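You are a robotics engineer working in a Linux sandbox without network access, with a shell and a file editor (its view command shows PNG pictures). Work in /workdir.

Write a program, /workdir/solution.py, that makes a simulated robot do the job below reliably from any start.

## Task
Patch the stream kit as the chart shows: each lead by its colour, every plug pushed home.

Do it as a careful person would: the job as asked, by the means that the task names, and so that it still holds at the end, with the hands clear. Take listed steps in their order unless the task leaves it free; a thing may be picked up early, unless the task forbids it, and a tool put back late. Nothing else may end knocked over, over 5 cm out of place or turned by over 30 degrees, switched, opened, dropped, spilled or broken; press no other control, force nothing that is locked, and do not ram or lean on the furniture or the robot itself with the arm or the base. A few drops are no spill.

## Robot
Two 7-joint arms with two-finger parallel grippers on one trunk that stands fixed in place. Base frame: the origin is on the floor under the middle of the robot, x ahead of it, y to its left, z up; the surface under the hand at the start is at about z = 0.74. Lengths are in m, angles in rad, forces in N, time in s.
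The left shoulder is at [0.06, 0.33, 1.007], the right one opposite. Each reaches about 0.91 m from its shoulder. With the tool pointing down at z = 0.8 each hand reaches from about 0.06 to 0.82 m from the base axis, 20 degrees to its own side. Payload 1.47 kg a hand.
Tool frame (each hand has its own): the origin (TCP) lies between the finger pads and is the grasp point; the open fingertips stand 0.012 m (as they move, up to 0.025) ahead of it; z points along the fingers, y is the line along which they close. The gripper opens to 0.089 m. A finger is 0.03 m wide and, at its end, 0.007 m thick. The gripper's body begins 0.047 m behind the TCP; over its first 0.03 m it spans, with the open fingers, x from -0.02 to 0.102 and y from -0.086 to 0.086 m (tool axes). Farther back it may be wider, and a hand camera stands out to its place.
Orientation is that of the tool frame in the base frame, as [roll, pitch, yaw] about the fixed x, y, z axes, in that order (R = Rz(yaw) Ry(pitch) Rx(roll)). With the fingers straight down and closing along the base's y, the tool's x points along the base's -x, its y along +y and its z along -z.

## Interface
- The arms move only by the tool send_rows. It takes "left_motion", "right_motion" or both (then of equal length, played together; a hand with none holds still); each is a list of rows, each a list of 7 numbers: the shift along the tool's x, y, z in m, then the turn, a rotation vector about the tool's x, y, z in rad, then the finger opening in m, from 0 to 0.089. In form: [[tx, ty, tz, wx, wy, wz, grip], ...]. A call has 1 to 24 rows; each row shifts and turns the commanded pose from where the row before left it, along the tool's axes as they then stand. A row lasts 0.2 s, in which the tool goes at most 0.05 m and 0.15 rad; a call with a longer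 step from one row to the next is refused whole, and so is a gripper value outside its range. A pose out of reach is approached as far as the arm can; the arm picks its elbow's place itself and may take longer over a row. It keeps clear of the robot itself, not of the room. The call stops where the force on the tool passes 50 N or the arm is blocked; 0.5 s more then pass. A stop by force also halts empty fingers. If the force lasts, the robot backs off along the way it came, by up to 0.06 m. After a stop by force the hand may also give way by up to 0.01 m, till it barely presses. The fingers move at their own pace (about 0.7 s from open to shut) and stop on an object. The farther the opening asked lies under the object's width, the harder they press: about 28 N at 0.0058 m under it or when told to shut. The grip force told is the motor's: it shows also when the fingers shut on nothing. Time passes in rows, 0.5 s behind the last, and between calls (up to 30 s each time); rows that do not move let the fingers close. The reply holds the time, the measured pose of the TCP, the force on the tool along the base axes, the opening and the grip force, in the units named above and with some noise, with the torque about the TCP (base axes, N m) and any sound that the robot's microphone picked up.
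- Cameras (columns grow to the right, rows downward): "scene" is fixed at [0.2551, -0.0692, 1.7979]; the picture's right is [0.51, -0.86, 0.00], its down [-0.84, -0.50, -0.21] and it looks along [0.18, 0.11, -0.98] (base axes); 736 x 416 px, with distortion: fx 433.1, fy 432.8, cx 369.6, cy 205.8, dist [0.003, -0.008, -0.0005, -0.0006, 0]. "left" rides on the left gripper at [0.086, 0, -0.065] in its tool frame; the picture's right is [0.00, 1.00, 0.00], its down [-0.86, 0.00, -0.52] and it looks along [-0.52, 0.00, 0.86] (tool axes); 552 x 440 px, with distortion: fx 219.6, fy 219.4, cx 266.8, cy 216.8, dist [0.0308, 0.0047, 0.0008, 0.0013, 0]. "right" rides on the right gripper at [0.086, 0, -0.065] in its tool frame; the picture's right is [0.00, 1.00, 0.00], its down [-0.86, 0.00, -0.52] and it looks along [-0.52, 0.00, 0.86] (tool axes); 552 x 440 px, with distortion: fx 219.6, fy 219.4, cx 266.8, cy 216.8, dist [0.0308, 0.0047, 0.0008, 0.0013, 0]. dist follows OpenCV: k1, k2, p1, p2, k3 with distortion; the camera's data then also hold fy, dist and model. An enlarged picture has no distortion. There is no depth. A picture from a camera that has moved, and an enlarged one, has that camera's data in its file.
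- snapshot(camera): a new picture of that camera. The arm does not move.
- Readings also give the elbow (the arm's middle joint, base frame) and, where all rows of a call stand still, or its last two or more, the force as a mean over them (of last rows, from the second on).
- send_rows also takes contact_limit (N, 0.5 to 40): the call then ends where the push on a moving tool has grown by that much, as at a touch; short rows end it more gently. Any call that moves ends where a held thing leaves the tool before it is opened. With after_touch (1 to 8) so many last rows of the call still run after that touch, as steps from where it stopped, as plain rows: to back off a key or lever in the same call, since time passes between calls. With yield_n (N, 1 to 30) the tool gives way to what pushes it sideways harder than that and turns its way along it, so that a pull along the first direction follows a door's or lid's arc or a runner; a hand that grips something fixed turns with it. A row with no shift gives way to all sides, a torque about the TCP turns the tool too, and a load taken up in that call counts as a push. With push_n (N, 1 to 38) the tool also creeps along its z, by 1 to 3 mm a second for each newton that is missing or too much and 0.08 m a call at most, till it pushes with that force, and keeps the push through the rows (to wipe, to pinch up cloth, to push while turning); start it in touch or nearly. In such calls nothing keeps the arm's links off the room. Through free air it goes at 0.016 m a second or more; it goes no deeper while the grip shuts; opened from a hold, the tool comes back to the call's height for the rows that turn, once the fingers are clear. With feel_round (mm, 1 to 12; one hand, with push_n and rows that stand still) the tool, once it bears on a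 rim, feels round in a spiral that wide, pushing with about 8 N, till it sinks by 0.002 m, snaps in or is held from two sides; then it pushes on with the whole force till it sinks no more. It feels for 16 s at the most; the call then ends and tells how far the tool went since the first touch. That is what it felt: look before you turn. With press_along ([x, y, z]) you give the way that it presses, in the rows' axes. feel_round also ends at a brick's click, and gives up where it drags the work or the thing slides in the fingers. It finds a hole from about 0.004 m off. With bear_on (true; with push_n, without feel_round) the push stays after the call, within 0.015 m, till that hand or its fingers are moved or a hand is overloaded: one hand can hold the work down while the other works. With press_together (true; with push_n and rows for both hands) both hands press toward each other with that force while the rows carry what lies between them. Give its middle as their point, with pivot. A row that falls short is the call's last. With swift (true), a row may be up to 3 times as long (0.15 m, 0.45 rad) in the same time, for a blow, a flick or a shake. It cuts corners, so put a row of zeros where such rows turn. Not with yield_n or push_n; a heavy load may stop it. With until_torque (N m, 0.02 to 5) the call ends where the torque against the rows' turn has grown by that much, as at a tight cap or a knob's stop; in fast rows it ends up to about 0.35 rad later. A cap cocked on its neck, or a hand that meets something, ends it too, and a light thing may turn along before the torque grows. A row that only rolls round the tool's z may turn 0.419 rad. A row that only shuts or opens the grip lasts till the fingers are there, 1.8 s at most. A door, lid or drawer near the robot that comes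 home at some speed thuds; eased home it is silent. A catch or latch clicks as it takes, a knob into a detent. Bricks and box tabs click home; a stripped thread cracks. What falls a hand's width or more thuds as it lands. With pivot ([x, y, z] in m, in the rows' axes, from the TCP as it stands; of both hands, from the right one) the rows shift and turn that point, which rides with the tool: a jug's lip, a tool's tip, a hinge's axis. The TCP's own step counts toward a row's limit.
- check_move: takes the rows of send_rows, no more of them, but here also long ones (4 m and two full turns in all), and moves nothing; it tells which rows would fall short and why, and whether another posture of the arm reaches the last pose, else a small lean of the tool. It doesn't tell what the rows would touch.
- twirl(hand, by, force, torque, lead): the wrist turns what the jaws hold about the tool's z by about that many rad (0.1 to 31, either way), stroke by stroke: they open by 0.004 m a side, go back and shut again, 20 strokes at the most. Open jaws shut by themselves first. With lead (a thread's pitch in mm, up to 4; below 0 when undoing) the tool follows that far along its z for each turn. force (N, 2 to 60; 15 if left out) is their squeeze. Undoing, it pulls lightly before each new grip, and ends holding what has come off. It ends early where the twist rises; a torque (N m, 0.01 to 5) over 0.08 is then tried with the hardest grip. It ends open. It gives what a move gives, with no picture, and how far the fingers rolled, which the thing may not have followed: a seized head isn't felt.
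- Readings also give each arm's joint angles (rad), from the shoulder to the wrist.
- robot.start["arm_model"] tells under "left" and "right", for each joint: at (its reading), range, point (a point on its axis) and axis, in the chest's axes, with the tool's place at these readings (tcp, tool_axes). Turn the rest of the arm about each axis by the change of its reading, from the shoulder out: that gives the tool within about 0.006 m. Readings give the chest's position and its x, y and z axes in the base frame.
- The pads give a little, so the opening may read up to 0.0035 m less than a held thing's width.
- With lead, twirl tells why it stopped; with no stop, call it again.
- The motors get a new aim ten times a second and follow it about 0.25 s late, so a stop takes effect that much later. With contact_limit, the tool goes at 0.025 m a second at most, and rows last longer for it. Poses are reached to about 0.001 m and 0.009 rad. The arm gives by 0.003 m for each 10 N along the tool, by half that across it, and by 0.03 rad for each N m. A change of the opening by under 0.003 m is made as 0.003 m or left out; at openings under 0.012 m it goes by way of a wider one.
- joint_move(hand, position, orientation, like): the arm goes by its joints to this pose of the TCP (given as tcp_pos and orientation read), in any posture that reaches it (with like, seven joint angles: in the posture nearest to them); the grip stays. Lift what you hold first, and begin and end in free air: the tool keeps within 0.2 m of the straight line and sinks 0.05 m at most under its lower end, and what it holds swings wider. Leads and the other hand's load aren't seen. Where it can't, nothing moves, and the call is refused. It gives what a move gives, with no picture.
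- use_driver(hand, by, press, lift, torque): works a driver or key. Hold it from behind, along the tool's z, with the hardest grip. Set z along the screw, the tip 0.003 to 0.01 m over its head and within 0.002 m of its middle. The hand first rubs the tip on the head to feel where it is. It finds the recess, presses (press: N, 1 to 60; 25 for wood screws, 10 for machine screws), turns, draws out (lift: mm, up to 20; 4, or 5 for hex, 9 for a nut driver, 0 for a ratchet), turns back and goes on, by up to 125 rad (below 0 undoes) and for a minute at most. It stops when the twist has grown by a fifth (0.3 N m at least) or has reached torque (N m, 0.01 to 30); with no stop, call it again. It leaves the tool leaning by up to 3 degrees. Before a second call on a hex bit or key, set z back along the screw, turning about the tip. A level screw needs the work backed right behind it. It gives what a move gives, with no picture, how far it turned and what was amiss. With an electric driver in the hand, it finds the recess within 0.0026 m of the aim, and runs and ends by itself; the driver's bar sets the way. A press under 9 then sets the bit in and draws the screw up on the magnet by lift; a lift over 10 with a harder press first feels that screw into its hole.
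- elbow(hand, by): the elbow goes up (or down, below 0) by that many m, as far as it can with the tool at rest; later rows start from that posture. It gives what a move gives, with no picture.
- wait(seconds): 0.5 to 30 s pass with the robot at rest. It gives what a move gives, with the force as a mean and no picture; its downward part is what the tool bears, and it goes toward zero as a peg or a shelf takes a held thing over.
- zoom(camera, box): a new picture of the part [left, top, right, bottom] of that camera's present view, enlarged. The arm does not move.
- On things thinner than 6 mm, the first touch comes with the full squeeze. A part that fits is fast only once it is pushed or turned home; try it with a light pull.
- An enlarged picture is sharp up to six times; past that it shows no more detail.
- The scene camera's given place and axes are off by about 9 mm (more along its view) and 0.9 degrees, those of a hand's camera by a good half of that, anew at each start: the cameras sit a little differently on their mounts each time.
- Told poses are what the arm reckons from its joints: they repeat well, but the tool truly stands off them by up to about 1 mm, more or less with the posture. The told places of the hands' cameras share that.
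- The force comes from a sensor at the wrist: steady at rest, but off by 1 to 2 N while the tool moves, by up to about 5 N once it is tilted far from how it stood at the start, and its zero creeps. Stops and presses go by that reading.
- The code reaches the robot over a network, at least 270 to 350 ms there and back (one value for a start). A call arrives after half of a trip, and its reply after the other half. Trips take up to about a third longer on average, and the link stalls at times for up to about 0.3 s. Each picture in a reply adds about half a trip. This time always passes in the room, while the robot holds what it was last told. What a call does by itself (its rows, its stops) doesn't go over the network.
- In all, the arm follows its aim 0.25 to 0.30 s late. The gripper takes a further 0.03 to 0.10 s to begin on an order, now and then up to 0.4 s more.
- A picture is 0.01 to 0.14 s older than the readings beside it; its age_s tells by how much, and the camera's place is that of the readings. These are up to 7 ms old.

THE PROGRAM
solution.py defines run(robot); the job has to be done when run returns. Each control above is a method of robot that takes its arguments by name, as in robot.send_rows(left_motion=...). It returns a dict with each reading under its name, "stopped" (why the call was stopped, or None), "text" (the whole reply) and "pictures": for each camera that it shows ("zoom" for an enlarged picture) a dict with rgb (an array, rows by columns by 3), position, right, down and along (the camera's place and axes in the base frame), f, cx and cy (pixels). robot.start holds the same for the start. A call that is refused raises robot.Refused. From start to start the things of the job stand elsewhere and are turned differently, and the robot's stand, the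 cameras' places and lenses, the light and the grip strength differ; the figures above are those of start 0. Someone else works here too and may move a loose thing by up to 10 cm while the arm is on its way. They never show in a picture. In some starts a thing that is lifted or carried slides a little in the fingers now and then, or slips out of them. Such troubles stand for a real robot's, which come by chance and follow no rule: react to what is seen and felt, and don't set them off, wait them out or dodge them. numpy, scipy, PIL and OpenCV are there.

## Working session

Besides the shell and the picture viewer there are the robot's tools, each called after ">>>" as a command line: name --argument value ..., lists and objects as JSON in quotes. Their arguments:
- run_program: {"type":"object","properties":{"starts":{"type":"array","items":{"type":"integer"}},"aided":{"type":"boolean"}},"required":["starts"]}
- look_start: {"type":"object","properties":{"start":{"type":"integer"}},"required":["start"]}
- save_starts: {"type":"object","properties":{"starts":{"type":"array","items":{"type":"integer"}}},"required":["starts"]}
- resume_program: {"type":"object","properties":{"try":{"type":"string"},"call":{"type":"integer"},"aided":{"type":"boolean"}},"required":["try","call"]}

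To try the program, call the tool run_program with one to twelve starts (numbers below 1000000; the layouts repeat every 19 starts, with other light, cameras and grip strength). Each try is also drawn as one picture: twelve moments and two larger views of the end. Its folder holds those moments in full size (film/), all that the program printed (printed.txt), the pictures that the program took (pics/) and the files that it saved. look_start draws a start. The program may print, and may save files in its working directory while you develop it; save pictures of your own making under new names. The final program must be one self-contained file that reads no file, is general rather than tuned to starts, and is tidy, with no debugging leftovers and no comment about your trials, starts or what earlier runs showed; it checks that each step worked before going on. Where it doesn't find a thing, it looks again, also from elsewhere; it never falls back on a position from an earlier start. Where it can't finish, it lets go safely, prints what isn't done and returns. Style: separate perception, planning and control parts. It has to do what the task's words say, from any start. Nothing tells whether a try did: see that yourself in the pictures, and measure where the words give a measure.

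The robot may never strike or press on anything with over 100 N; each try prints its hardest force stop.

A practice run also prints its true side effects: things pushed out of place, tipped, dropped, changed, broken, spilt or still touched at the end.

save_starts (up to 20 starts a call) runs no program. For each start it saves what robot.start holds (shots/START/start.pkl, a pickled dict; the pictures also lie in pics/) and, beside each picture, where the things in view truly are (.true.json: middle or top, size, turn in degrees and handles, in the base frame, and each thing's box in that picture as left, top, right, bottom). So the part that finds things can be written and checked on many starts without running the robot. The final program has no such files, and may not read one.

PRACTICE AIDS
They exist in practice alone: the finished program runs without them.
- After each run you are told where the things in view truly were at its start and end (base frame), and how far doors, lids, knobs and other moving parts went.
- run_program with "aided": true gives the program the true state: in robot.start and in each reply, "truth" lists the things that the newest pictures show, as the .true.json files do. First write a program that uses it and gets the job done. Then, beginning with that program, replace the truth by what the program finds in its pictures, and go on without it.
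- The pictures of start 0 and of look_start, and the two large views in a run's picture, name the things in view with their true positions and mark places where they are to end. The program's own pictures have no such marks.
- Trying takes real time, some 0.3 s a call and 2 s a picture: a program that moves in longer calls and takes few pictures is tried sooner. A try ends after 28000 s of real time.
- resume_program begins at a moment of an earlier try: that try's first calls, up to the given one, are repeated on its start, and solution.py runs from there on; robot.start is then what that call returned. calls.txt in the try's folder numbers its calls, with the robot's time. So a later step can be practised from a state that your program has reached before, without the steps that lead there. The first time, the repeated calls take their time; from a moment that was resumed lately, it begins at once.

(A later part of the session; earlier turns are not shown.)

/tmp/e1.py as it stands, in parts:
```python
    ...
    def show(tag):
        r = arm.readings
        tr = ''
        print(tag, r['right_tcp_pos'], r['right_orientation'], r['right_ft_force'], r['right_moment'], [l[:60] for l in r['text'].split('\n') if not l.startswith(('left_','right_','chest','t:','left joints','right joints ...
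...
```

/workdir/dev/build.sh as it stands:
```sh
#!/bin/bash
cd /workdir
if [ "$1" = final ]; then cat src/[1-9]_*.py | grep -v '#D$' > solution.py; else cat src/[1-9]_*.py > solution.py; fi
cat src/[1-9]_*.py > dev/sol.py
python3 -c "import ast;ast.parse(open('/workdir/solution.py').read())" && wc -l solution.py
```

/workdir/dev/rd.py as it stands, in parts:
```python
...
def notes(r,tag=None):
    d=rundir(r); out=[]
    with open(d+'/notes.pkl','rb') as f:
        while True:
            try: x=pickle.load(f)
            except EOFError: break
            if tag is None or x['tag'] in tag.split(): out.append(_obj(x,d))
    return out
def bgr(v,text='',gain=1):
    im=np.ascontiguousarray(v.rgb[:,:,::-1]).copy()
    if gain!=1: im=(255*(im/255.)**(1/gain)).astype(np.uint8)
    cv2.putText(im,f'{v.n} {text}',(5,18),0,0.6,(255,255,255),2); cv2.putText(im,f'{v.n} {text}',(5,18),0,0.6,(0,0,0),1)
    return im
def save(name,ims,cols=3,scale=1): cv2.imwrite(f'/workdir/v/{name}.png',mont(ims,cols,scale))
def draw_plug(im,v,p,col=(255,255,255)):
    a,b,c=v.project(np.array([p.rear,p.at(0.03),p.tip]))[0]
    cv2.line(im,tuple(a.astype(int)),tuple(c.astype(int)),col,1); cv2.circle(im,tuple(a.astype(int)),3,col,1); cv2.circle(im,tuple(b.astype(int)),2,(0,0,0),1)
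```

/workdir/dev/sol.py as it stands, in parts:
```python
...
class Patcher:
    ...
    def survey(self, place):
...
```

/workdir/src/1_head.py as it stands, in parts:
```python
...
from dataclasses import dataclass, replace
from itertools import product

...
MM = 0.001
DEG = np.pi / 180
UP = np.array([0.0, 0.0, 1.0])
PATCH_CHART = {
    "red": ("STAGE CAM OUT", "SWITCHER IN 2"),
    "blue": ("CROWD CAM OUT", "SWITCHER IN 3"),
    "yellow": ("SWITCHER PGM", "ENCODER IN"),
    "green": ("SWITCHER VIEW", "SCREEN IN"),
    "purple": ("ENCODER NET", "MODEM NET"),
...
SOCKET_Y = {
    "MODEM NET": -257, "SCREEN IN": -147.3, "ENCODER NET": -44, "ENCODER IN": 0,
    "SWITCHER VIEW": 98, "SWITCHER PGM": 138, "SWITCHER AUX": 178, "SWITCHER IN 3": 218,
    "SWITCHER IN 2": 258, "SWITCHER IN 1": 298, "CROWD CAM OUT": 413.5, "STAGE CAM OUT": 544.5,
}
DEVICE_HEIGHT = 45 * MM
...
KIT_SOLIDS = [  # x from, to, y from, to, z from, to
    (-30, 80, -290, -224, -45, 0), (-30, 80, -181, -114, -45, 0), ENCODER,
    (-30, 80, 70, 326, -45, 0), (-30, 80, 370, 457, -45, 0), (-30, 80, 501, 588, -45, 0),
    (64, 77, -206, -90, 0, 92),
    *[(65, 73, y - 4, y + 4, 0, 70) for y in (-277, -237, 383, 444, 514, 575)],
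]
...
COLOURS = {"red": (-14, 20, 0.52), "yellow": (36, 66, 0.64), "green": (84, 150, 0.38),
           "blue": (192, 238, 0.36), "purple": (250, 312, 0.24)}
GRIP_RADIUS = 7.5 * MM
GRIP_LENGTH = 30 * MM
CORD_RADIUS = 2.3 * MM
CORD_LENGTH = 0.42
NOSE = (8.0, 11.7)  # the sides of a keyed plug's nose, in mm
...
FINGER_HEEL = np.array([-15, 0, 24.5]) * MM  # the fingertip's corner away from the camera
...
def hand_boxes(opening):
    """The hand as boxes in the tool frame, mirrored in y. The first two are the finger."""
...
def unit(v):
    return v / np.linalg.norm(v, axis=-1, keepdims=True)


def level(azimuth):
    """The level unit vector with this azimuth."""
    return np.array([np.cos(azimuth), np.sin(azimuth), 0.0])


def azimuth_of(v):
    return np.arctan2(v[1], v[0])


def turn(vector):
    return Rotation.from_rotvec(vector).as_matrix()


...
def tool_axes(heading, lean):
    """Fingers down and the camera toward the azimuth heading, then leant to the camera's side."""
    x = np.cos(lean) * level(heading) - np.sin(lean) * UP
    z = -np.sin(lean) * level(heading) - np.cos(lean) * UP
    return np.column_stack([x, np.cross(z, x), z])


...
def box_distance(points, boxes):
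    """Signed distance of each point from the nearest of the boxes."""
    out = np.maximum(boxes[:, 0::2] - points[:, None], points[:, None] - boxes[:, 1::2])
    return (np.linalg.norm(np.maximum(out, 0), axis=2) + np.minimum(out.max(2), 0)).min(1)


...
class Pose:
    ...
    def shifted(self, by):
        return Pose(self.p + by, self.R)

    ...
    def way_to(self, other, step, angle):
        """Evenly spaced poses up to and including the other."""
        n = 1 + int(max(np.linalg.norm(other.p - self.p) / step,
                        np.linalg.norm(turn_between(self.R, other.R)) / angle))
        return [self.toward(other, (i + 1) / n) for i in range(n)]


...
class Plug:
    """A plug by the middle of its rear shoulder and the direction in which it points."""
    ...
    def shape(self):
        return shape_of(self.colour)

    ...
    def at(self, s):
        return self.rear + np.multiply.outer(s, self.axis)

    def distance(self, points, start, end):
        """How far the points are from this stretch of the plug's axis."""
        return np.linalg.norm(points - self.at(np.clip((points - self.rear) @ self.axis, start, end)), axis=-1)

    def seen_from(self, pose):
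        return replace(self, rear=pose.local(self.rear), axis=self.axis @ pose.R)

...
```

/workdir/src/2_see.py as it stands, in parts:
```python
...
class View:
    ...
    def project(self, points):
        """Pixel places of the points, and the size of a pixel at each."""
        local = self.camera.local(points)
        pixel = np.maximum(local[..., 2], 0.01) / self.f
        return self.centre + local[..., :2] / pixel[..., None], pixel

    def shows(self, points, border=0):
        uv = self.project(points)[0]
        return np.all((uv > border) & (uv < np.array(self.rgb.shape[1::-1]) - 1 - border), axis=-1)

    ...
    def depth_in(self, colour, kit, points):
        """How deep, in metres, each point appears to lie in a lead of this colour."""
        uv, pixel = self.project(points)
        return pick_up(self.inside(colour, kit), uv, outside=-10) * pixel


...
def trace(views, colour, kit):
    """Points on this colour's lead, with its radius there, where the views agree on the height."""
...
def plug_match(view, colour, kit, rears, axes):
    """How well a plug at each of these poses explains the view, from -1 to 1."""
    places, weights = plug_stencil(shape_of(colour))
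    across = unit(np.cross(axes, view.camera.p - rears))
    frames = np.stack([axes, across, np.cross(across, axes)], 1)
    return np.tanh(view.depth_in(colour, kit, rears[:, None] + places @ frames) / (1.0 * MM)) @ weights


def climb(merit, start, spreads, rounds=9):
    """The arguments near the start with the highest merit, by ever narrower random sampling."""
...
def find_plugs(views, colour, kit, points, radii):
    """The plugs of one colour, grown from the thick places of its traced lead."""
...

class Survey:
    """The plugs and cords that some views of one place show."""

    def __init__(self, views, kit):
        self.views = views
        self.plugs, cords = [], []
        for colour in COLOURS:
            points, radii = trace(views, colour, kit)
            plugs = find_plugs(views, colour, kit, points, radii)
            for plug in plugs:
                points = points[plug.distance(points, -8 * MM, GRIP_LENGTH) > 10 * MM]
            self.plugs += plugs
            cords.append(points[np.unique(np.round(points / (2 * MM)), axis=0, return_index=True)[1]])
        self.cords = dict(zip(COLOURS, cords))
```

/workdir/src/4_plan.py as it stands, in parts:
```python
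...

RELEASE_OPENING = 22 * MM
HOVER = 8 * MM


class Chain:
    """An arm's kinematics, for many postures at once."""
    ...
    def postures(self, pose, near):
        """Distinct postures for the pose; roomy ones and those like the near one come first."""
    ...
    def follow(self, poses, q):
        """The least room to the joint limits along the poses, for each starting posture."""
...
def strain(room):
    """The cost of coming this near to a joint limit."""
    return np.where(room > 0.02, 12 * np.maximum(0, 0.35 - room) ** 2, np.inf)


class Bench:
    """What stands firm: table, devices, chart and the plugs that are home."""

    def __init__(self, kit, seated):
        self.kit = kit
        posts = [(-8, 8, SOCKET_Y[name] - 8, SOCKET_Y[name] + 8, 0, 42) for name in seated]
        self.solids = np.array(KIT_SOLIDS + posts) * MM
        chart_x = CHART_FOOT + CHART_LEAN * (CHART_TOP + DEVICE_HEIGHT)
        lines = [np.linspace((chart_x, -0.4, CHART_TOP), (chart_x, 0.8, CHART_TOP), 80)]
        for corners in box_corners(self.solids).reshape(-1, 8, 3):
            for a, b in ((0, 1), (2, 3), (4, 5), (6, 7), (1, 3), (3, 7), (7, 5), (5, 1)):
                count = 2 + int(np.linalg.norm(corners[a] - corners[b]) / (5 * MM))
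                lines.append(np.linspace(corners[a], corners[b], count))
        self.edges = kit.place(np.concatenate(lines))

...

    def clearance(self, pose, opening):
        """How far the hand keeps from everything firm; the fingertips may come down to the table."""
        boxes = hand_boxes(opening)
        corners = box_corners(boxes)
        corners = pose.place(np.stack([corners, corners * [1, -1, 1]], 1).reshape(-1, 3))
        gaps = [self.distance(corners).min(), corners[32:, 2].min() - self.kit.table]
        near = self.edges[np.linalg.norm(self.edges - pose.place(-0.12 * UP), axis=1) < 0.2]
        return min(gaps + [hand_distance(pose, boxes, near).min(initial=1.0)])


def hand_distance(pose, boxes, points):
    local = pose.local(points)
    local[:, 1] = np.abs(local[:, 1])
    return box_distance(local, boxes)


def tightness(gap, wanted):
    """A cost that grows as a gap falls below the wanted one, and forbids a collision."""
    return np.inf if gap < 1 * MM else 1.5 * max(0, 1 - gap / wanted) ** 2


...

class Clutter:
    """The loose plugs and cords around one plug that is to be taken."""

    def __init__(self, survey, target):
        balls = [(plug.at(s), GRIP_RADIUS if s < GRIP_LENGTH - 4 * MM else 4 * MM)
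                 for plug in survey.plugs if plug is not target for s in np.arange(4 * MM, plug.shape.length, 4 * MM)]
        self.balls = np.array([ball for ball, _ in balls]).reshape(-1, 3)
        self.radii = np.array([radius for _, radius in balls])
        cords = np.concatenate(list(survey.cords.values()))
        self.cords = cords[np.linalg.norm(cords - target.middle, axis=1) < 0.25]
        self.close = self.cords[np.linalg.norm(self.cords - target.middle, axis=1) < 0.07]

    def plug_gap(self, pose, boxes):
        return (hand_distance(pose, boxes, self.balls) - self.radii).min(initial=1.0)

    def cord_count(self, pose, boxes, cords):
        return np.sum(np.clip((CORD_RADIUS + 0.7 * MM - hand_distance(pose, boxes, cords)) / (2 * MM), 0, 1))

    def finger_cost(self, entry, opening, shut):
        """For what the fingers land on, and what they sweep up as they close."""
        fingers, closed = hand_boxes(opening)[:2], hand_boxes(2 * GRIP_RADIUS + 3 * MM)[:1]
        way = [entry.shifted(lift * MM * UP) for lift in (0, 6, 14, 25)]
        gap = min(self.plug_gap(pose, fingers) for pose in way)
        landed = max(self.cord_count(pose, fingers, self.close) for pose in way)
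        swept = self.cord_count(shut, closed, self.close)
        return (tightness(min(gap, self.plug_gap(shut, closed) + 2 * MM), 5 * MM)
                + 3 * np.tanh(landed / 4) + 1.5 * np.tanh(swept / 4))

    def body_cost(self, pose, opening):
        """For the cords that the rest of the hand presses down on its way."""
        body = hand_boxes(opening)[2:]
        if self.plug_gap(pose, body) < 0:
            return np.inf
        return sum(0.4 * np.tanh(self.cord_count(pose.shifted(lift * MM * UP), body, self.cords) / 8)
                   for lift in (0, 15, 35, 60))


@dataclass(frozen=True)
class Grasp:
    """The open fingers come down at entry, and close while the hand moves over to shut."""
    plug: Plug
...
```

```bash
cd /workdir; python3 - <<'E'
p='/workdir/src/2_see.py'; s=open(p).read()
a=s.index("class Survey:")
s=s[:a]+'''def from_posts(kit, filled, points):
    """How far the points are from the plugs that stand in these sockets."""
    posts = [Plug("", kit.socket(name), UP).distance(points, 0, 45 * MM) for name in filled]
    return np.min(posts + [np.ones(points.shape[:-1])], 0)


class Survey:
    """The loose plugs and the cords that some views of one place show."""

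    def __init__(self, views, kit, filled):
        self.views, self.kit = views, kit
        self.plugs, self.cords = [], {}
        for colour in COLOURS:
            points, radii = trace(views, colour, kit)
            free = from_posts(kit, filled, points) > 14 * MM
            for plug in find_plugs(views, colour, kit, points[free], radii[free]):
                if from_posts(kit, filled, plug.middle) > 14 * MM:
                    self.plugs.append(plug)
                    points = points[plug.distance(points, -8 * MM, GRIP_LENGTH) > 10 * MM]
            self.cords[colour] = points[np.unique(np.round(points / (2 * MM)), axis=0, return_index=True)[1]]

    def cord_behind(self, plug, step):
        """Evenly spaced points along the plug's cord, as far as it can be followed."""
        cord, path, course = self.cords[plug.colour], [plug.at(-BOOT_LENGTH)], -plug.axis
        while len(path) * step < CORD_LENGTH / 2:
            offsets = cord - path[-1]
            distances = np.linalg.norm(offsets, axis=1)
            ahead = (distances > step / 2) & (distances < 4 * step) & (offsets @ course > 0.72 * distances)
            if not ahead.any():
                break
            onward = unit(offsets[ahead & (distances < distances[ahead].min() + step)].mean(0))
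            path.append(path[-1] + step * onward)
            course = unit(course + 1.5 * onward)
        return np.array(path)


def standing_plug(view, kit, socket, colour):
    """The plug that stands in this socket, or None."""
    def poses(x):
        axes = unit(x * [1, 1, 0] - UP)
        return socket - axes * (GRIP_LENGTH + x[:, 2:]), axes

    def merit(x):
        return plug_match(view, colour, kit, *poses(x)) - 6 * np.square(x[:, :2]).sum(1)

    upright = np.arange(-2, 28)[:, None] * MM * UP
    best, score = climb(merit, upright[merit(upright).argmax()], [0.03, 0.03, 1.5 * MM])
    rears, axes = poses(best[None])
    say('      standing', colour, round(score, 2), best * [57, 57, 1000])  #D
    return Plug(colour, rears[0], axes[0], score) if score > 0.35 else None


def cords_across(view, kit, socket):
    """The colours of the cords that lie where a plug would meet the top around this socket."""
    ring = socket + CORD_RADIUS * UP + 9.5 * MM * np.array([level(a) for a in np.arange(0, 360, 10) * DEG])
    return [colour for colour in COLOURS if np.sum(view.depth_in(colour, kit, ring) > 0.3 * MM) > 1]


'''
open(p,'w').write(s)

p='/workdir/src/1_head.py'; s=open(p).read()
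s=s.replace("CORD_RADIUS = 2.3 * MM\n","BOOT_LENGTH = 10 * MM\nCORD_RADIUS = 2.3 * MM\n")
open(p,'w').write(s)

p='/workdir/src/4_plan.py'; s=open(p).read()
s=s.replace('''    """What stands firm: table, devices, chart and the plugs that are home."""

    def __init__(self, kit, seated):
        self.kit = kit
        posts = [(-8, 8, SOCKET_Y[name] - 8, SOCKET_Y[name] + 8, 0, 42) for name in seated]
''','''    """What stands firm: table, devices, chart and the plugs in their sockets."""

    def __init__(self, kit, filled):
        self.kit = kit
        posts = [(-8, 8, SOCKET_Y[name] - 8, SOCKET_Y[name] + 8, 0, 42) for name in filled]
''')
s=s.replace('''    def clearance(self, pose, opening):''','''    def floor_under(self, point):
        """The height of the table or of the device that carries something at this point."""
        local = self.kit.local(point)
        over_device = box_distance(local[None] * [1, 1, 0] - MM * UP, np.array(KIT_SOLIDS) * MM)[0] < 8 * MM
        return self.kit.p[2] if over_device and local[2] > -2 * MM else self.kit.table

    def clearance(self, pose, opening):''')
s=s.replace('''def hand_distance(pose''','''def fingertip_height(pose):
    return pose.place(FINGER_HEEL * [[1, 1, 1], [-1, 1, 1]])[:, 2].min()


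def hand_distance(pose''')
a=s.index("class Clutter:")
s=s[:a]+'''class Clutter:
    """The loose plugs and cords around a plug, leaving out the stretch of its own cord that is given."""

    def __init__(self, survey, target, own_cord=()):
        balls = [(plug.at(s), GRIP_RADIUS if s < GRIP_LENGTH - 4 * MM else 4 * MM)
                 for plug in survey.plugs if plug is not target for s in np.arange(4 * MM, plug.shape.length, 4 * MM)]
        self.balls = np.array([ball for ball, _ in balls]).reshape(-1, 3)
        self.radii = np.array([radius for _, radius in balls])
        own = survey.cords[target.colour]
        for point in own_cord:
            own = own[np.linalg.norm((own - point) * [1, 1, 0.5], axis=1) > 7 * MM]
        self.cords = np.concatenate([own] + [cord for colour, cord in survey.cords.items() if colour != target.colour])

    def cords_near(self, point, reach):
        return self.cords[np.linalg.norm(self.cords - point, axis=1) < reach]

    def plug_gap(self, pose, boxes):
        return (hand_distance(pose, boxes, self.balls) - self.radii).min(initial=1.0)

    def cord_count(self, pose, boxes, cords):
        return np.sum(np.clip((CORD_RADIUS + 0.7 * MM - hand_distance(pose, boxes, cords)) / (2 * MM), 0, 1))

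    def finger_cost(self, entry, opening, shut, width):
        """For what the fingers land on, and what they sweep up as they close."""
        fingers, closed = hand_boxes(opening)[:2], hand_boxes(width + 3 * MM)[:1]
        way, cords = [entry.shifted(lift * MM * UP) for lift in (0, 6, 14, 25)], self.cords_near(shut.p, 0.06)
        gap = min(self.plug_gap(pose, fingers) for pose in way)
        landed = max(self.cord_count(pose, fingers, cords) for pose in way)
        swept = self.cord_count(shut, closed, cords)
        return (tightness(min(gap, self.plug_gap(shut, closed) + 3 * MM) + 0.5 * MM, 5 * MM)
                + 3 * np.tanh(landed / 4) + 1.5 * np.tanh(swept / 4))

    def body_cost(self, pose, opening):
        """For the cords that the rest of the hand presses down on its way."""
        body, cords = hand_boxes(opening)[2:], self.cords_near(pose.p, 0.25)
        if self.plug_gap(pose, body) < 0:
            return np.inf
        return sum(0.4 * np.tanh(self.cord_count(pose.shifted(lift * MM * UP), body, cords) / 8)
                   for lift in (0, 15, 35, 60))


@dataclass(frozen=True)
class Grasp:
    """The open fingers come down at entry, and close on something this wide while the hand moves over to shut.

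    Where they close on the cord, slack is the cord's length from there to the plug, which is taken as straight.
    """
    plug: Plug
    shut: Pose
    width: float = 2 * GRIP_RADIUS
    slack: float = 0.0
    entry: Pose = None
    opening: float = None
    cost: float = 0.0

    @property
    def held(self):
        """The plug in the tool frame, once the fingers have centred it."""
        plug = self.plug.seen_from(self.shut)
        axis = unit(plug.axis * [1, 0, 1])
        return Plug(plug.colour, plug.at(7 * MM) * [1, 0, 1] - 7 * MM * axis, axis)

    @property
    def spot(self):
        return self.shut.place(FINGER_HEEL * [0, 0, 1])

    def following(self, plug):
        """The same grasp on the plug where it lies now."""
        swing = turn((azimuth_of(plug.axis) - azimuth_of(self.plug.axis)) * UP)
        old, new = self.plug.at(7 * MM), plug.at(7 * MM) * [1, 1, 0] + self.plug.at(7 * MM) * UP
        entry, shut = (Pose(new + swing @ (pose.p - old), swing @ pose.R) for pose in (self.entry, self.shut))
        return replace(self, plug=plug, entry=entry, shut=shut)


def with_entry(grasp, bench, clutter, extra):
    """The grasp with the cheapest opening and sideways offset for the fingers to come down; None if there is none."""
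    best = replace(grasp, cost=np.inf)
    for play, offset, cost in [(18, 0, 0), (18, 4, 0.15), (18, -4, 0.15), (12, 0, 0.15), (12, 3, 0.4), (12, -3, 0.4),
                               (12, 4.3, 0.6), (12, -4.3, 0.6), (7, 0, 0.6), (6, 1.5, 0.9), (6, -1.5, 0.9)]:
        entry, opening = grasp.shut.shifted(offset * MM * grasp.shut.R[:, 1]), grasp.width + play * MM + extra
        cost += grasp.cost
        if cost < best.cost:
            cost += tightness(bench.clearance(entry, opening), 6 * MM)
        if cost < best.cost:
            cost += clutter.finger_cost(entry, opening, grasp.shut, grasp.width)
        if cost < best.cost:
            best = replace(grasp, entry=entry, opening=opening, cost=cost)
    if np.isfinite(best.cost):
        best = replace(best, cost=best.cost + clutter.body_cost(best.entry, best.opening))
    return best if np.isfinite(best.cost) else None


def slanted_grasps(plug, survey, bench):
    """Grasps from behind, with the hand slanting down, from which the plug can go into a socket."""
    clutter, rise = Clutter(survey, plug), np.arcsin(plug.axis[2])
    for slant, skew in product(np.array([30, 37, 44, 52, 62]) * DEG, np.array([0, -15, 15]) * DEG):
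        angle = slant + rise
        if not 22 * DEG < angle < 47 * DEG:
            continue
        R = tool_axes(azimuth_of(plug.axis) + skew, slant - 90 * DEG)
        toe = np.interp(angle, [30 * DEG, 45 * DEG], [24.5 * MM, 26 * MM])
        heel = plug.at(toe - 30 * MM * np.sin(angle)) - 5.8 * MM * unit(UP - plug.axis[2] * plug.axis)
        heel[2] = max(heel[2], bench.floor_under(heel) + 1.7 * MM)
        grasp = Grasp(plug, Pose(heel - R @ FINGER_HEEL, R), cost=3 * abs(angle - 32 * DEG) + 3 * abs(skew))
        yield with_entry(grasp, bench, clutter, abs(skew) * 20 * MM)


def pinches(plug, survey, bench):
    """Grasps from above, on the plug or on its cord, that serve to lay it somewhere else."""
    step = 8 * MM
    cord = survey.cord_behind(plug, step)
    clutter = Clutter(survey, plug, cord)
    stations = [(plug.middle, plug, 2 * GRIP_RADIUS, 0.0)]
    for i in (i for i in (2, 3, 4, 6, 8, 10, 13, 16, 20) if i + 1 < len(cord)):
        course = level(azimuth_of(cord[i - 1] - cord[i + 1]))
        straight = Plug(plug.colour, cord[i] + (i * step + BOOT_LENGTH) * course, course)
        stations.append((cord[i], straight, 2 * CORD_RADIUS, i * step))
    for (point, lying, width, slack), about, lean, skew in product(stations, (0, np.pi), (0, -0.45, 0.45), (0, -0.4, 0.4)):
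        if skew and not slack:
            continue
        R = tool_axes(azimuth_of(lying.axis) + about + skew, lean)
        pose = Pose(point - R @ (FINGER_HEEL * [-0.6 * np.sign(lean), 0, 1]), R)
        pose = pose.shifted((max(point[2] - 9 * MM, bench.floor_under(point) + 1.1 * MM) - fingertip_height(pose)) * UP)
        cost = (0.5 + 9 * slack if slack else 0) + abs(skew) + abs(lean) * (0.8 if slack else 0.3)
        yield with_entry(Grasp(lying, pose, width, slack, cost=cost), bench, clutter,
                         (2 * MM if slack else 0) + abs(skew) * 20 * MM)


def free_places(plug, survey, name, anchor):
    """Places (with their costs) where the plug would lie free and handy, its cord reaching to the anchor if any."""
    kit, clutter = survey.kit, Clutter(survey, plug, survey.cord_behind(plug, 8 * MM))
    places = []
    for x, dy, azimuth in product(np.arange(-0.09, -0.205, -0.0225), np.arange(-0.12, 0.13, 0.03), (75, 100, 125)):
        middle = kit.place(np.array([x, kit.local(plug.middle)[1] + dy, GRIP_RADIUS - DEVICE_HEIGHT]))
        axis = level(azimuth * DEG + kit.yaw)
        place = Plug(plug.colour, middle - axis * plug.shape.coloured / 2, axis)
        if anchor is not None and np.linalg.norm(place.rear - anchor) > 0.7 * CORD_LENGTH:
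            continue
        crowding = [np.clip(1 - place.distance(points, -0.04, 0.06).min(initial=1.0) / room, 0, 1)
                    for points, room in ((clutter.balls, 0.04), (clutter.cords, 0.03))]
        unseen = np.mean([not view.shows(middle, 20) for view in survey.views])
        places.append((place, 4 * crowding[0] + 2 * crowding[1] + unseen + 2 * np.linalg.norm(middle - plug.middle)
                       + 0.5 * np.linalg.norm(axis - plug.axis) + abs(middle[1] - kit.socket(name)[1])
                       + 6 * max(0, x + 0.125)))
    return sorted(places, key=lambda option: option[1])


def laying_way(start, grasp, place, kit):
    """Poses that lay the grasped plug at the place; one that hangs by its cord is drawn out backward."""
    down = grasp.following(place).shut
    down = down.shifted((kit.table + 1.5 * MM - fingertip_height(down)) * UP)
    lift = min(0.06 + 0.8 * grasp.slack, 0.16)
    return [start.shifted(lift * UP), down.shifted(lift * (UP + 0.6 * place.axis * (grasp.slack > 0))), down]


def upright(held, heading, tip):
    """The hand's pose in which the held plug points straight down with its tip at this place."""
    R = tool_axes(heading, np.arctan2(held.axis[0], held.axis[2]))
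    R = turn(np.cross(R @ held.axis, -UP)) @ R
    return Pose(tip - R @ held.tip, R)


def home_depth(shape):
    return shape.length - GRIP_LENGTH


def backed_off(pose):
    """Where the opened fingers have left an upright plug."""
    return pose.shifted(28 * MM * level(azimuth_of(pose.R[:, 0])) + 22 * MM * UP)


def along(way, step, angle):
    return [pose for a, b in zip(way, way[1:]) for pose in a.way_to(b, step, angle)]


def carry_way(start, held, heading, name, bench):
    """Poses that bring the held plug from the start to just before and above its socket, or None.

    The plug crosses high over the other cords, and in such a way that its own cord trails in front of the row.
    """
    kit, socket = bench.kit, bench.kit.socket(name)
    x, y, _ = kit.local(start.place(held.middle)) - kit.local(socket)
    stops = [(-0.02, y, 0.1), (-0.02, 0, 0.1)] if y > 0.04 else [(min(x, -0.08), y, 0.1), (-0.08, 0, 0.1)]
    risen = start.shifted(max(0, socket[2] + 0.09 - fingertip_height(start)) * UP)
    way = [risen] + [upright(held, heading, socket + kit.R @ stop) for stop in (*stops, (-0.03, 0, 0.04))]
    gaps = [min(bench.clearance(pose, 2 * GRIP_RADIUS), bench.distance(pose.place(held.tip)[None])[0])
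            for pose in along(way, 0.04, 0.25)]
    return way if min(gaps) > 8 * MM else None


def routes(start, held, name, bench, wide=False):
    """The headings in which the hand can bring the held plug home and let go, with their costs and ways.

    A keyed plug has its wide side along the row; wide tells whether that side lies across the jaws.
    """
    if held.shape.keyed:
        headings = {180: 0} if wide else {90: 0, 270: 1}
    else:
        headings = {95: 0, 112: 0.1, 135: 0.3, 155: 0.6, 180: 0.9, 210: 1.2, 245: 1.5}
    tip, found = bench.kit.socket(name) - home_depth(held.shape) * UP, []
    for heading, cost in headings.items():
        heading = heading * DEG + bench.kit.yaw
        home = upright(held, heading, tip + 3 * MM * UP)
        gap = min(bench.clearance(pose, RELEASE_OPENING) for pose in (home, backed_off(home), home.shifted(0.04 * UP)))
        way = carry_way(start, held, heading, name, bench) if gap > 3 * MM else None
        if way is not None:
            found.append((heading, cost + tightness(gap - 2 * MM, 7 * MM), [start, *way, home]))
    return found


def cap_poses(plug, bench):
    """Poses, the roomiest first, in which the nearly closed fingertips stand on the rear of an upright plug."""
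    options = []
    for heading in np.array([95, 135, 180, 225, 265]) * DEG:
        R = tool_axes(heading + bench.kit.yaw, 14 * DEG)
        pose = Pose(plug.rear - R @ (FINGER_HEEL * [0.2, 0, 1]), R)
        beside = pose.shifted(-10 * MM * UP)
        gap = min(bench.clearance(p, CAP_OPENING) for p in (beside, backed_off(beside), pose.shifted(-plug.rear[2] * UP + (bench.kit.p[2] + GRIP_LENGTH) * UP)))
        options.append((tightness(gap, 12 * MM) + 0.1 * heading, pose))
    return [pose for cost, pose in sorted(options, key=lambda option: option[0]) if np.isfinite(cost)]


@dataclass(frozen=True)
class Plan:
    """Which arm takes the plug, how and in what posture; place is where it lays it, if not into the socket."""
    side: str
    grasp: Grasp
    posture: np.ndarray
    cost: float
    place: Plug = None


def plans_for(grasps, sequels, chains, postures):
    """Plans, the cheapest first, that follow a grasp up with one of its sequels (cost, poses, place)."""
    plans = []
    for grasp in sorted(grasps, key=lambda grasp: grasp.cost)[:24]:
        if plans and grasp.cost > min(plan.cost for plan in plans) + 0.3:
            break
        options = list(sequels(grasp))
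        for side, chain in chains.items() if options else ():
            q = chain.postures(grasp.entry.shifted(APPROACH), postures[side])
            for cost, way, place in options if len(q) else ():
                costs = grasp.cost + cost + strain(chain.follow([grasp.shut, *along(way, 0.1, 0.45)], q))
                costs += 0.8 * np.abs(grasp.shut.p[1] + way[-1].p[1] - 2 * chain.shoulder[1])
                if np.isfinite(costs.min()):
                    plans.append(Plan(side, grasp, q[costs.argmin()], costs.min(), place))
    return sorted(plans, key=lambda plan: plan.cost)


def choose_plans(survey, plugs, name, filled, tried, chains, postures):
    """Plans to take a plug straight to the socket or, where that is too awkward, to lay it free first."""
    kit, bench = survey.kit, Bench(survey.kit, filled)

    def untried(grasps):
        return [replace(grasp, cost=grasp.cost + 2 * sum(np.linalg.norm(grasp.spot - spot) < 12 * MM for spot in tried))
                for grasp in grasps if grasp is not None]

    def to_socket(grasp):
        for wide in (False, True) if grasp.plug.shape.keyed else (False,):
            for _, cost, way in sorted(routes(grasp.shut, grasp.held, name, bench, wide), key=lambda route: route[1])[:4]:
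                yield cost, way, None

    plans = plans_for(untried(grasp for plug in plugs for grasp in slanted_grasps(plug, survey, bench)),
                      to_socket, chains, postures)
    if plans and plans[0].cost < AWKWARD:
        return plans
    for plug in plugs:
        places = free_places(plug, survey, name, anchor_of(plug.colour, kit, filled))[:12]

        def to_table(grasp):
            ways = ((cost, [grasp.shut, *laying_way(grasp.shut, grasp, place, kit)], place) for place, cost in places)
            clear = (option for option in ways if all(bench.clearance(pose, grasp.opening) > 3 * MM
                                                      for pose in along(option[1][1:], 0.03, 0.3)))
            return [(2 + 0.5 * cost, way, place) for cost, way, place in islice(clear, 3)]

        plans += plans_for(untried(pinches(plug, survey, bench)), to_table, chains, postures)
    return sorted(plans, key=lambda plan: plan.cost)


def anchor_of(colour, kit, filled):
    """Where this lead's cord is fixed, if one of its plugs is in."""
    return next((kit.socket(name) + 0.04 * UP for name in PATCH_CHART[colour] if name in filled), None)


'''
s=s.replace('''RELEASE_OPENING = 22 * MM
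HOVER = 8 * MM
''','''RELEASE_OPENING = 22 * MM
CAP_OPENING = 24 * MM
APPROACH = 0.16 * UP
AWKWARD = 3.0  # the cost of a plan above which laying the plug elsewhere is considered
''')
open(p,'w').write(s)
p='/workdir/src/1_head.py'; s=open(p).read()
s=s.replace("from itertools import product","from itertools import islice, product")
open(p,'w').write(s)
E
dev/build.sh; cat > dev/plan.py <<'E'
import sys,time; sys.path.insert(0,'/workdir/dev')
from rd import *
np.set_printoptions(precision=3,suppress=True,linewidth=200)
r=sys.argv[1]
st=notes(r,'start')[0]['start']
chest=Pose(np.array(st['chest position']),np.array(st['chest axes']).T)
chains={s:Chain(st['arm_model'][s],chest) for s in('right','left')}
post={s:np.array(st[s+'_joint angles']) for s in chains}
ims=[]
for arg in sys.argv[2:]:
    n,name=arg.split(':'); name=[k for k in SOCKET_Y if k.endswith(name)][0]
    x=[x for x in notes(r,'survey') if x['n']==int(n)][0]
    filled=x.get('seated') or x.get('filled') or set()
    t=time.time(); sv=Survey(x['survey'].views,x['kit'],filled); t1=time.time()
    colour=[c for c in PATCH_CHART if name in PATCH_CHART[c]][0]
    plugs=[p for p in sv.plugs if p.colour==colour]
    print(n,name,[(p.colour,p.middle,round(azimuth_of(p.axis)/DEG),round(np.arcsin(p.axis[2])/DEG),round(p.score,2)) for p in plugs])
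    plans=choose_plans(sv,plugs,name,filled,[],chains,post)
    print('  times',round(t1-t,1),round(time.time()-t1,1),len(plans))
    for p in plans[:4]:
        print('  ',p.side,round(p.cost,2),round(p.grasp.cost,2),'spot',p.grasp.spot,'slack',p.grasp.slack,'open',round(p.grasp.opening,3),'R',p.grasp.shut.R[:,2],None if p.place is None else (p.place.middle,round(azimuth_of(p.place.axis)/DEG)),p.posture)
    for v in sv.views[:2]:
        im=bgr(v)
        for p in sv.plugs: draw_plug(im,v,p)
        for p in plugs:
            for q in v.project(sv.cord_behind(p,0.008))[0]: cv2.circle(im,tuple(q.astype(int)),1,(0,0,0),-1)
        if plans:
            g=plans[0].grasp; b=hand_boxes(g.opening)[0]
            for sgn in (1,-1):
                c=np.array([(b[0],sgn*b[2],b[5]),(b[1],sgn*b[2],b[5]),(b[1],sgn*b[3],b[5]),(b[0],sgn*b[3],b[5])])
                cv2.polylines(im,[v.project(g.entry.place(c))[0].astype(np.int32)],True,(255,0,255),1)
            if plans[0].place is not None: draw_plug(im,v,plans[0].place,(0,0,255))
        ims.append(im)
save('a',ims,4,0.87)
E
python3 dev/plan.py 12 "49:MODEM NET" "231:VIEW" "265:PGM" "381:IN 2"
```

```text
1491 solution.py
49 MODEM NET [('purple', array([ 0.338, -0.198,  0.748]), 95, 0, np.float64(0.95)), ('purple', array([ 0.36 , -0.193,  0.752]), 102, -3, np.float64(0.95))]
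  times 0.4 7.2 148
   right 3.89 1.46 spot [ 0.347 -0.294  0.748] slack 0.064 open 0.025 R [ 0.043 -0.433 -0.9  ] (array([ 0.472, -0.288,  0.748]), 75) [ 0.374 -0.48   0.09   2.625 -0.41   1.189 -1.027]
   right 3.89 1.46 spot [ 0.347 -0.294  0.748] slack 0.064 open 0.025 R [ 0.043 -0.433 -0.9  ] (array([ 0.472, -0.288,  0.748]), 75) [ 0.313 -0.484  0.147  2.628 -0.385  1.178  2.092]
   right 3.91 1.46 spot [ 0.347 -0.294  0.748] slack 0.064 open 0.025 R [ 0.043 -0.433 -0.9  ] (array([ 0.472, -0.318,  0.748]), 75) [ 0.374 -0.48   0.09   2.625 -0.41   1.189 -1.027]
   right 3.91 1.46 spot [ 0.347 -0.294  0.748] slack 0.064 open 0.025 R [ 0.043 -0.433 -0.9  ] (array([ 0.472, -0.318,  0.748]), 75) [ 0.313 -0.484  0.147  2.628 -0.385  1.178  2.092]
231 SWITCHER VIEW [('green', array([ 0.525, -0.174,  0.751]), 92, -10, np.float64(0.74))]
  times 0.6 0.7 0
265 SWITCHER PGM [('yellow', array([ 0.385, -0.102,  0.748]), 117, 1, np.float64(0.91))]
  times 0.4 0.4 12
   right 0.5 0.07 spot [ 0.383 -0.098  0.755] slack 0.0 open 0.033 R [-0.397  0.77  -0.5  ] None [ 1.809 -1.005 -1.581  2.356  0.033  0.993 -1.726]
   right 0.6 0.07 spot [ 0.383 -0.098  0.755] slack 0.0 open 0.033 R [-0.397  0.77  -0.5  ] None [ 1.809 -1.005 -1.581  2.356  0.033  0.993 -1.726]
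   right 0.76 0.29 spot [ 0.383 -0.099  0.754] slack 0.0 open 0.033 R [-0.366  0.71  -0.602] None [ 1.783 -0.777 -1.524  2.367  0.166  0.987 -1.806]
   right 0.8 0.07 spot [ 0.383 -0.098  0.755] slack 0.0 open 0.033 R [-0.397  0.77  -0.5  ] None [ 1.809 -1.005 -1.581  2.356  0.033  0.993 -1.726]
381 SWITCHER IN 2 [('red', array([0.475, 0.245, 0.747]), 94, 0, np.float64(0.93)), ('red', array([0.523, 0.237, 0.747]), 92, 2, np.float64(0.8))]
  times 0.4 0.4 2
   left 1.96 1.59 spot [0.474 0.249 0.752] slack 0.0 open 0.033 R [-0.046  0.718 -0.695] None [ 0.558  0.252  0.006  1.94  -0.623  1.511  2.423]
   left 2.17 1.59 spot [0.474 0.249 0.752] slack 0.0 open 0.033 R [-0.046  0.718 -0.695] None [ 0.558  0.252  0.006  1.94  -0.623  1.511  2.423]
```

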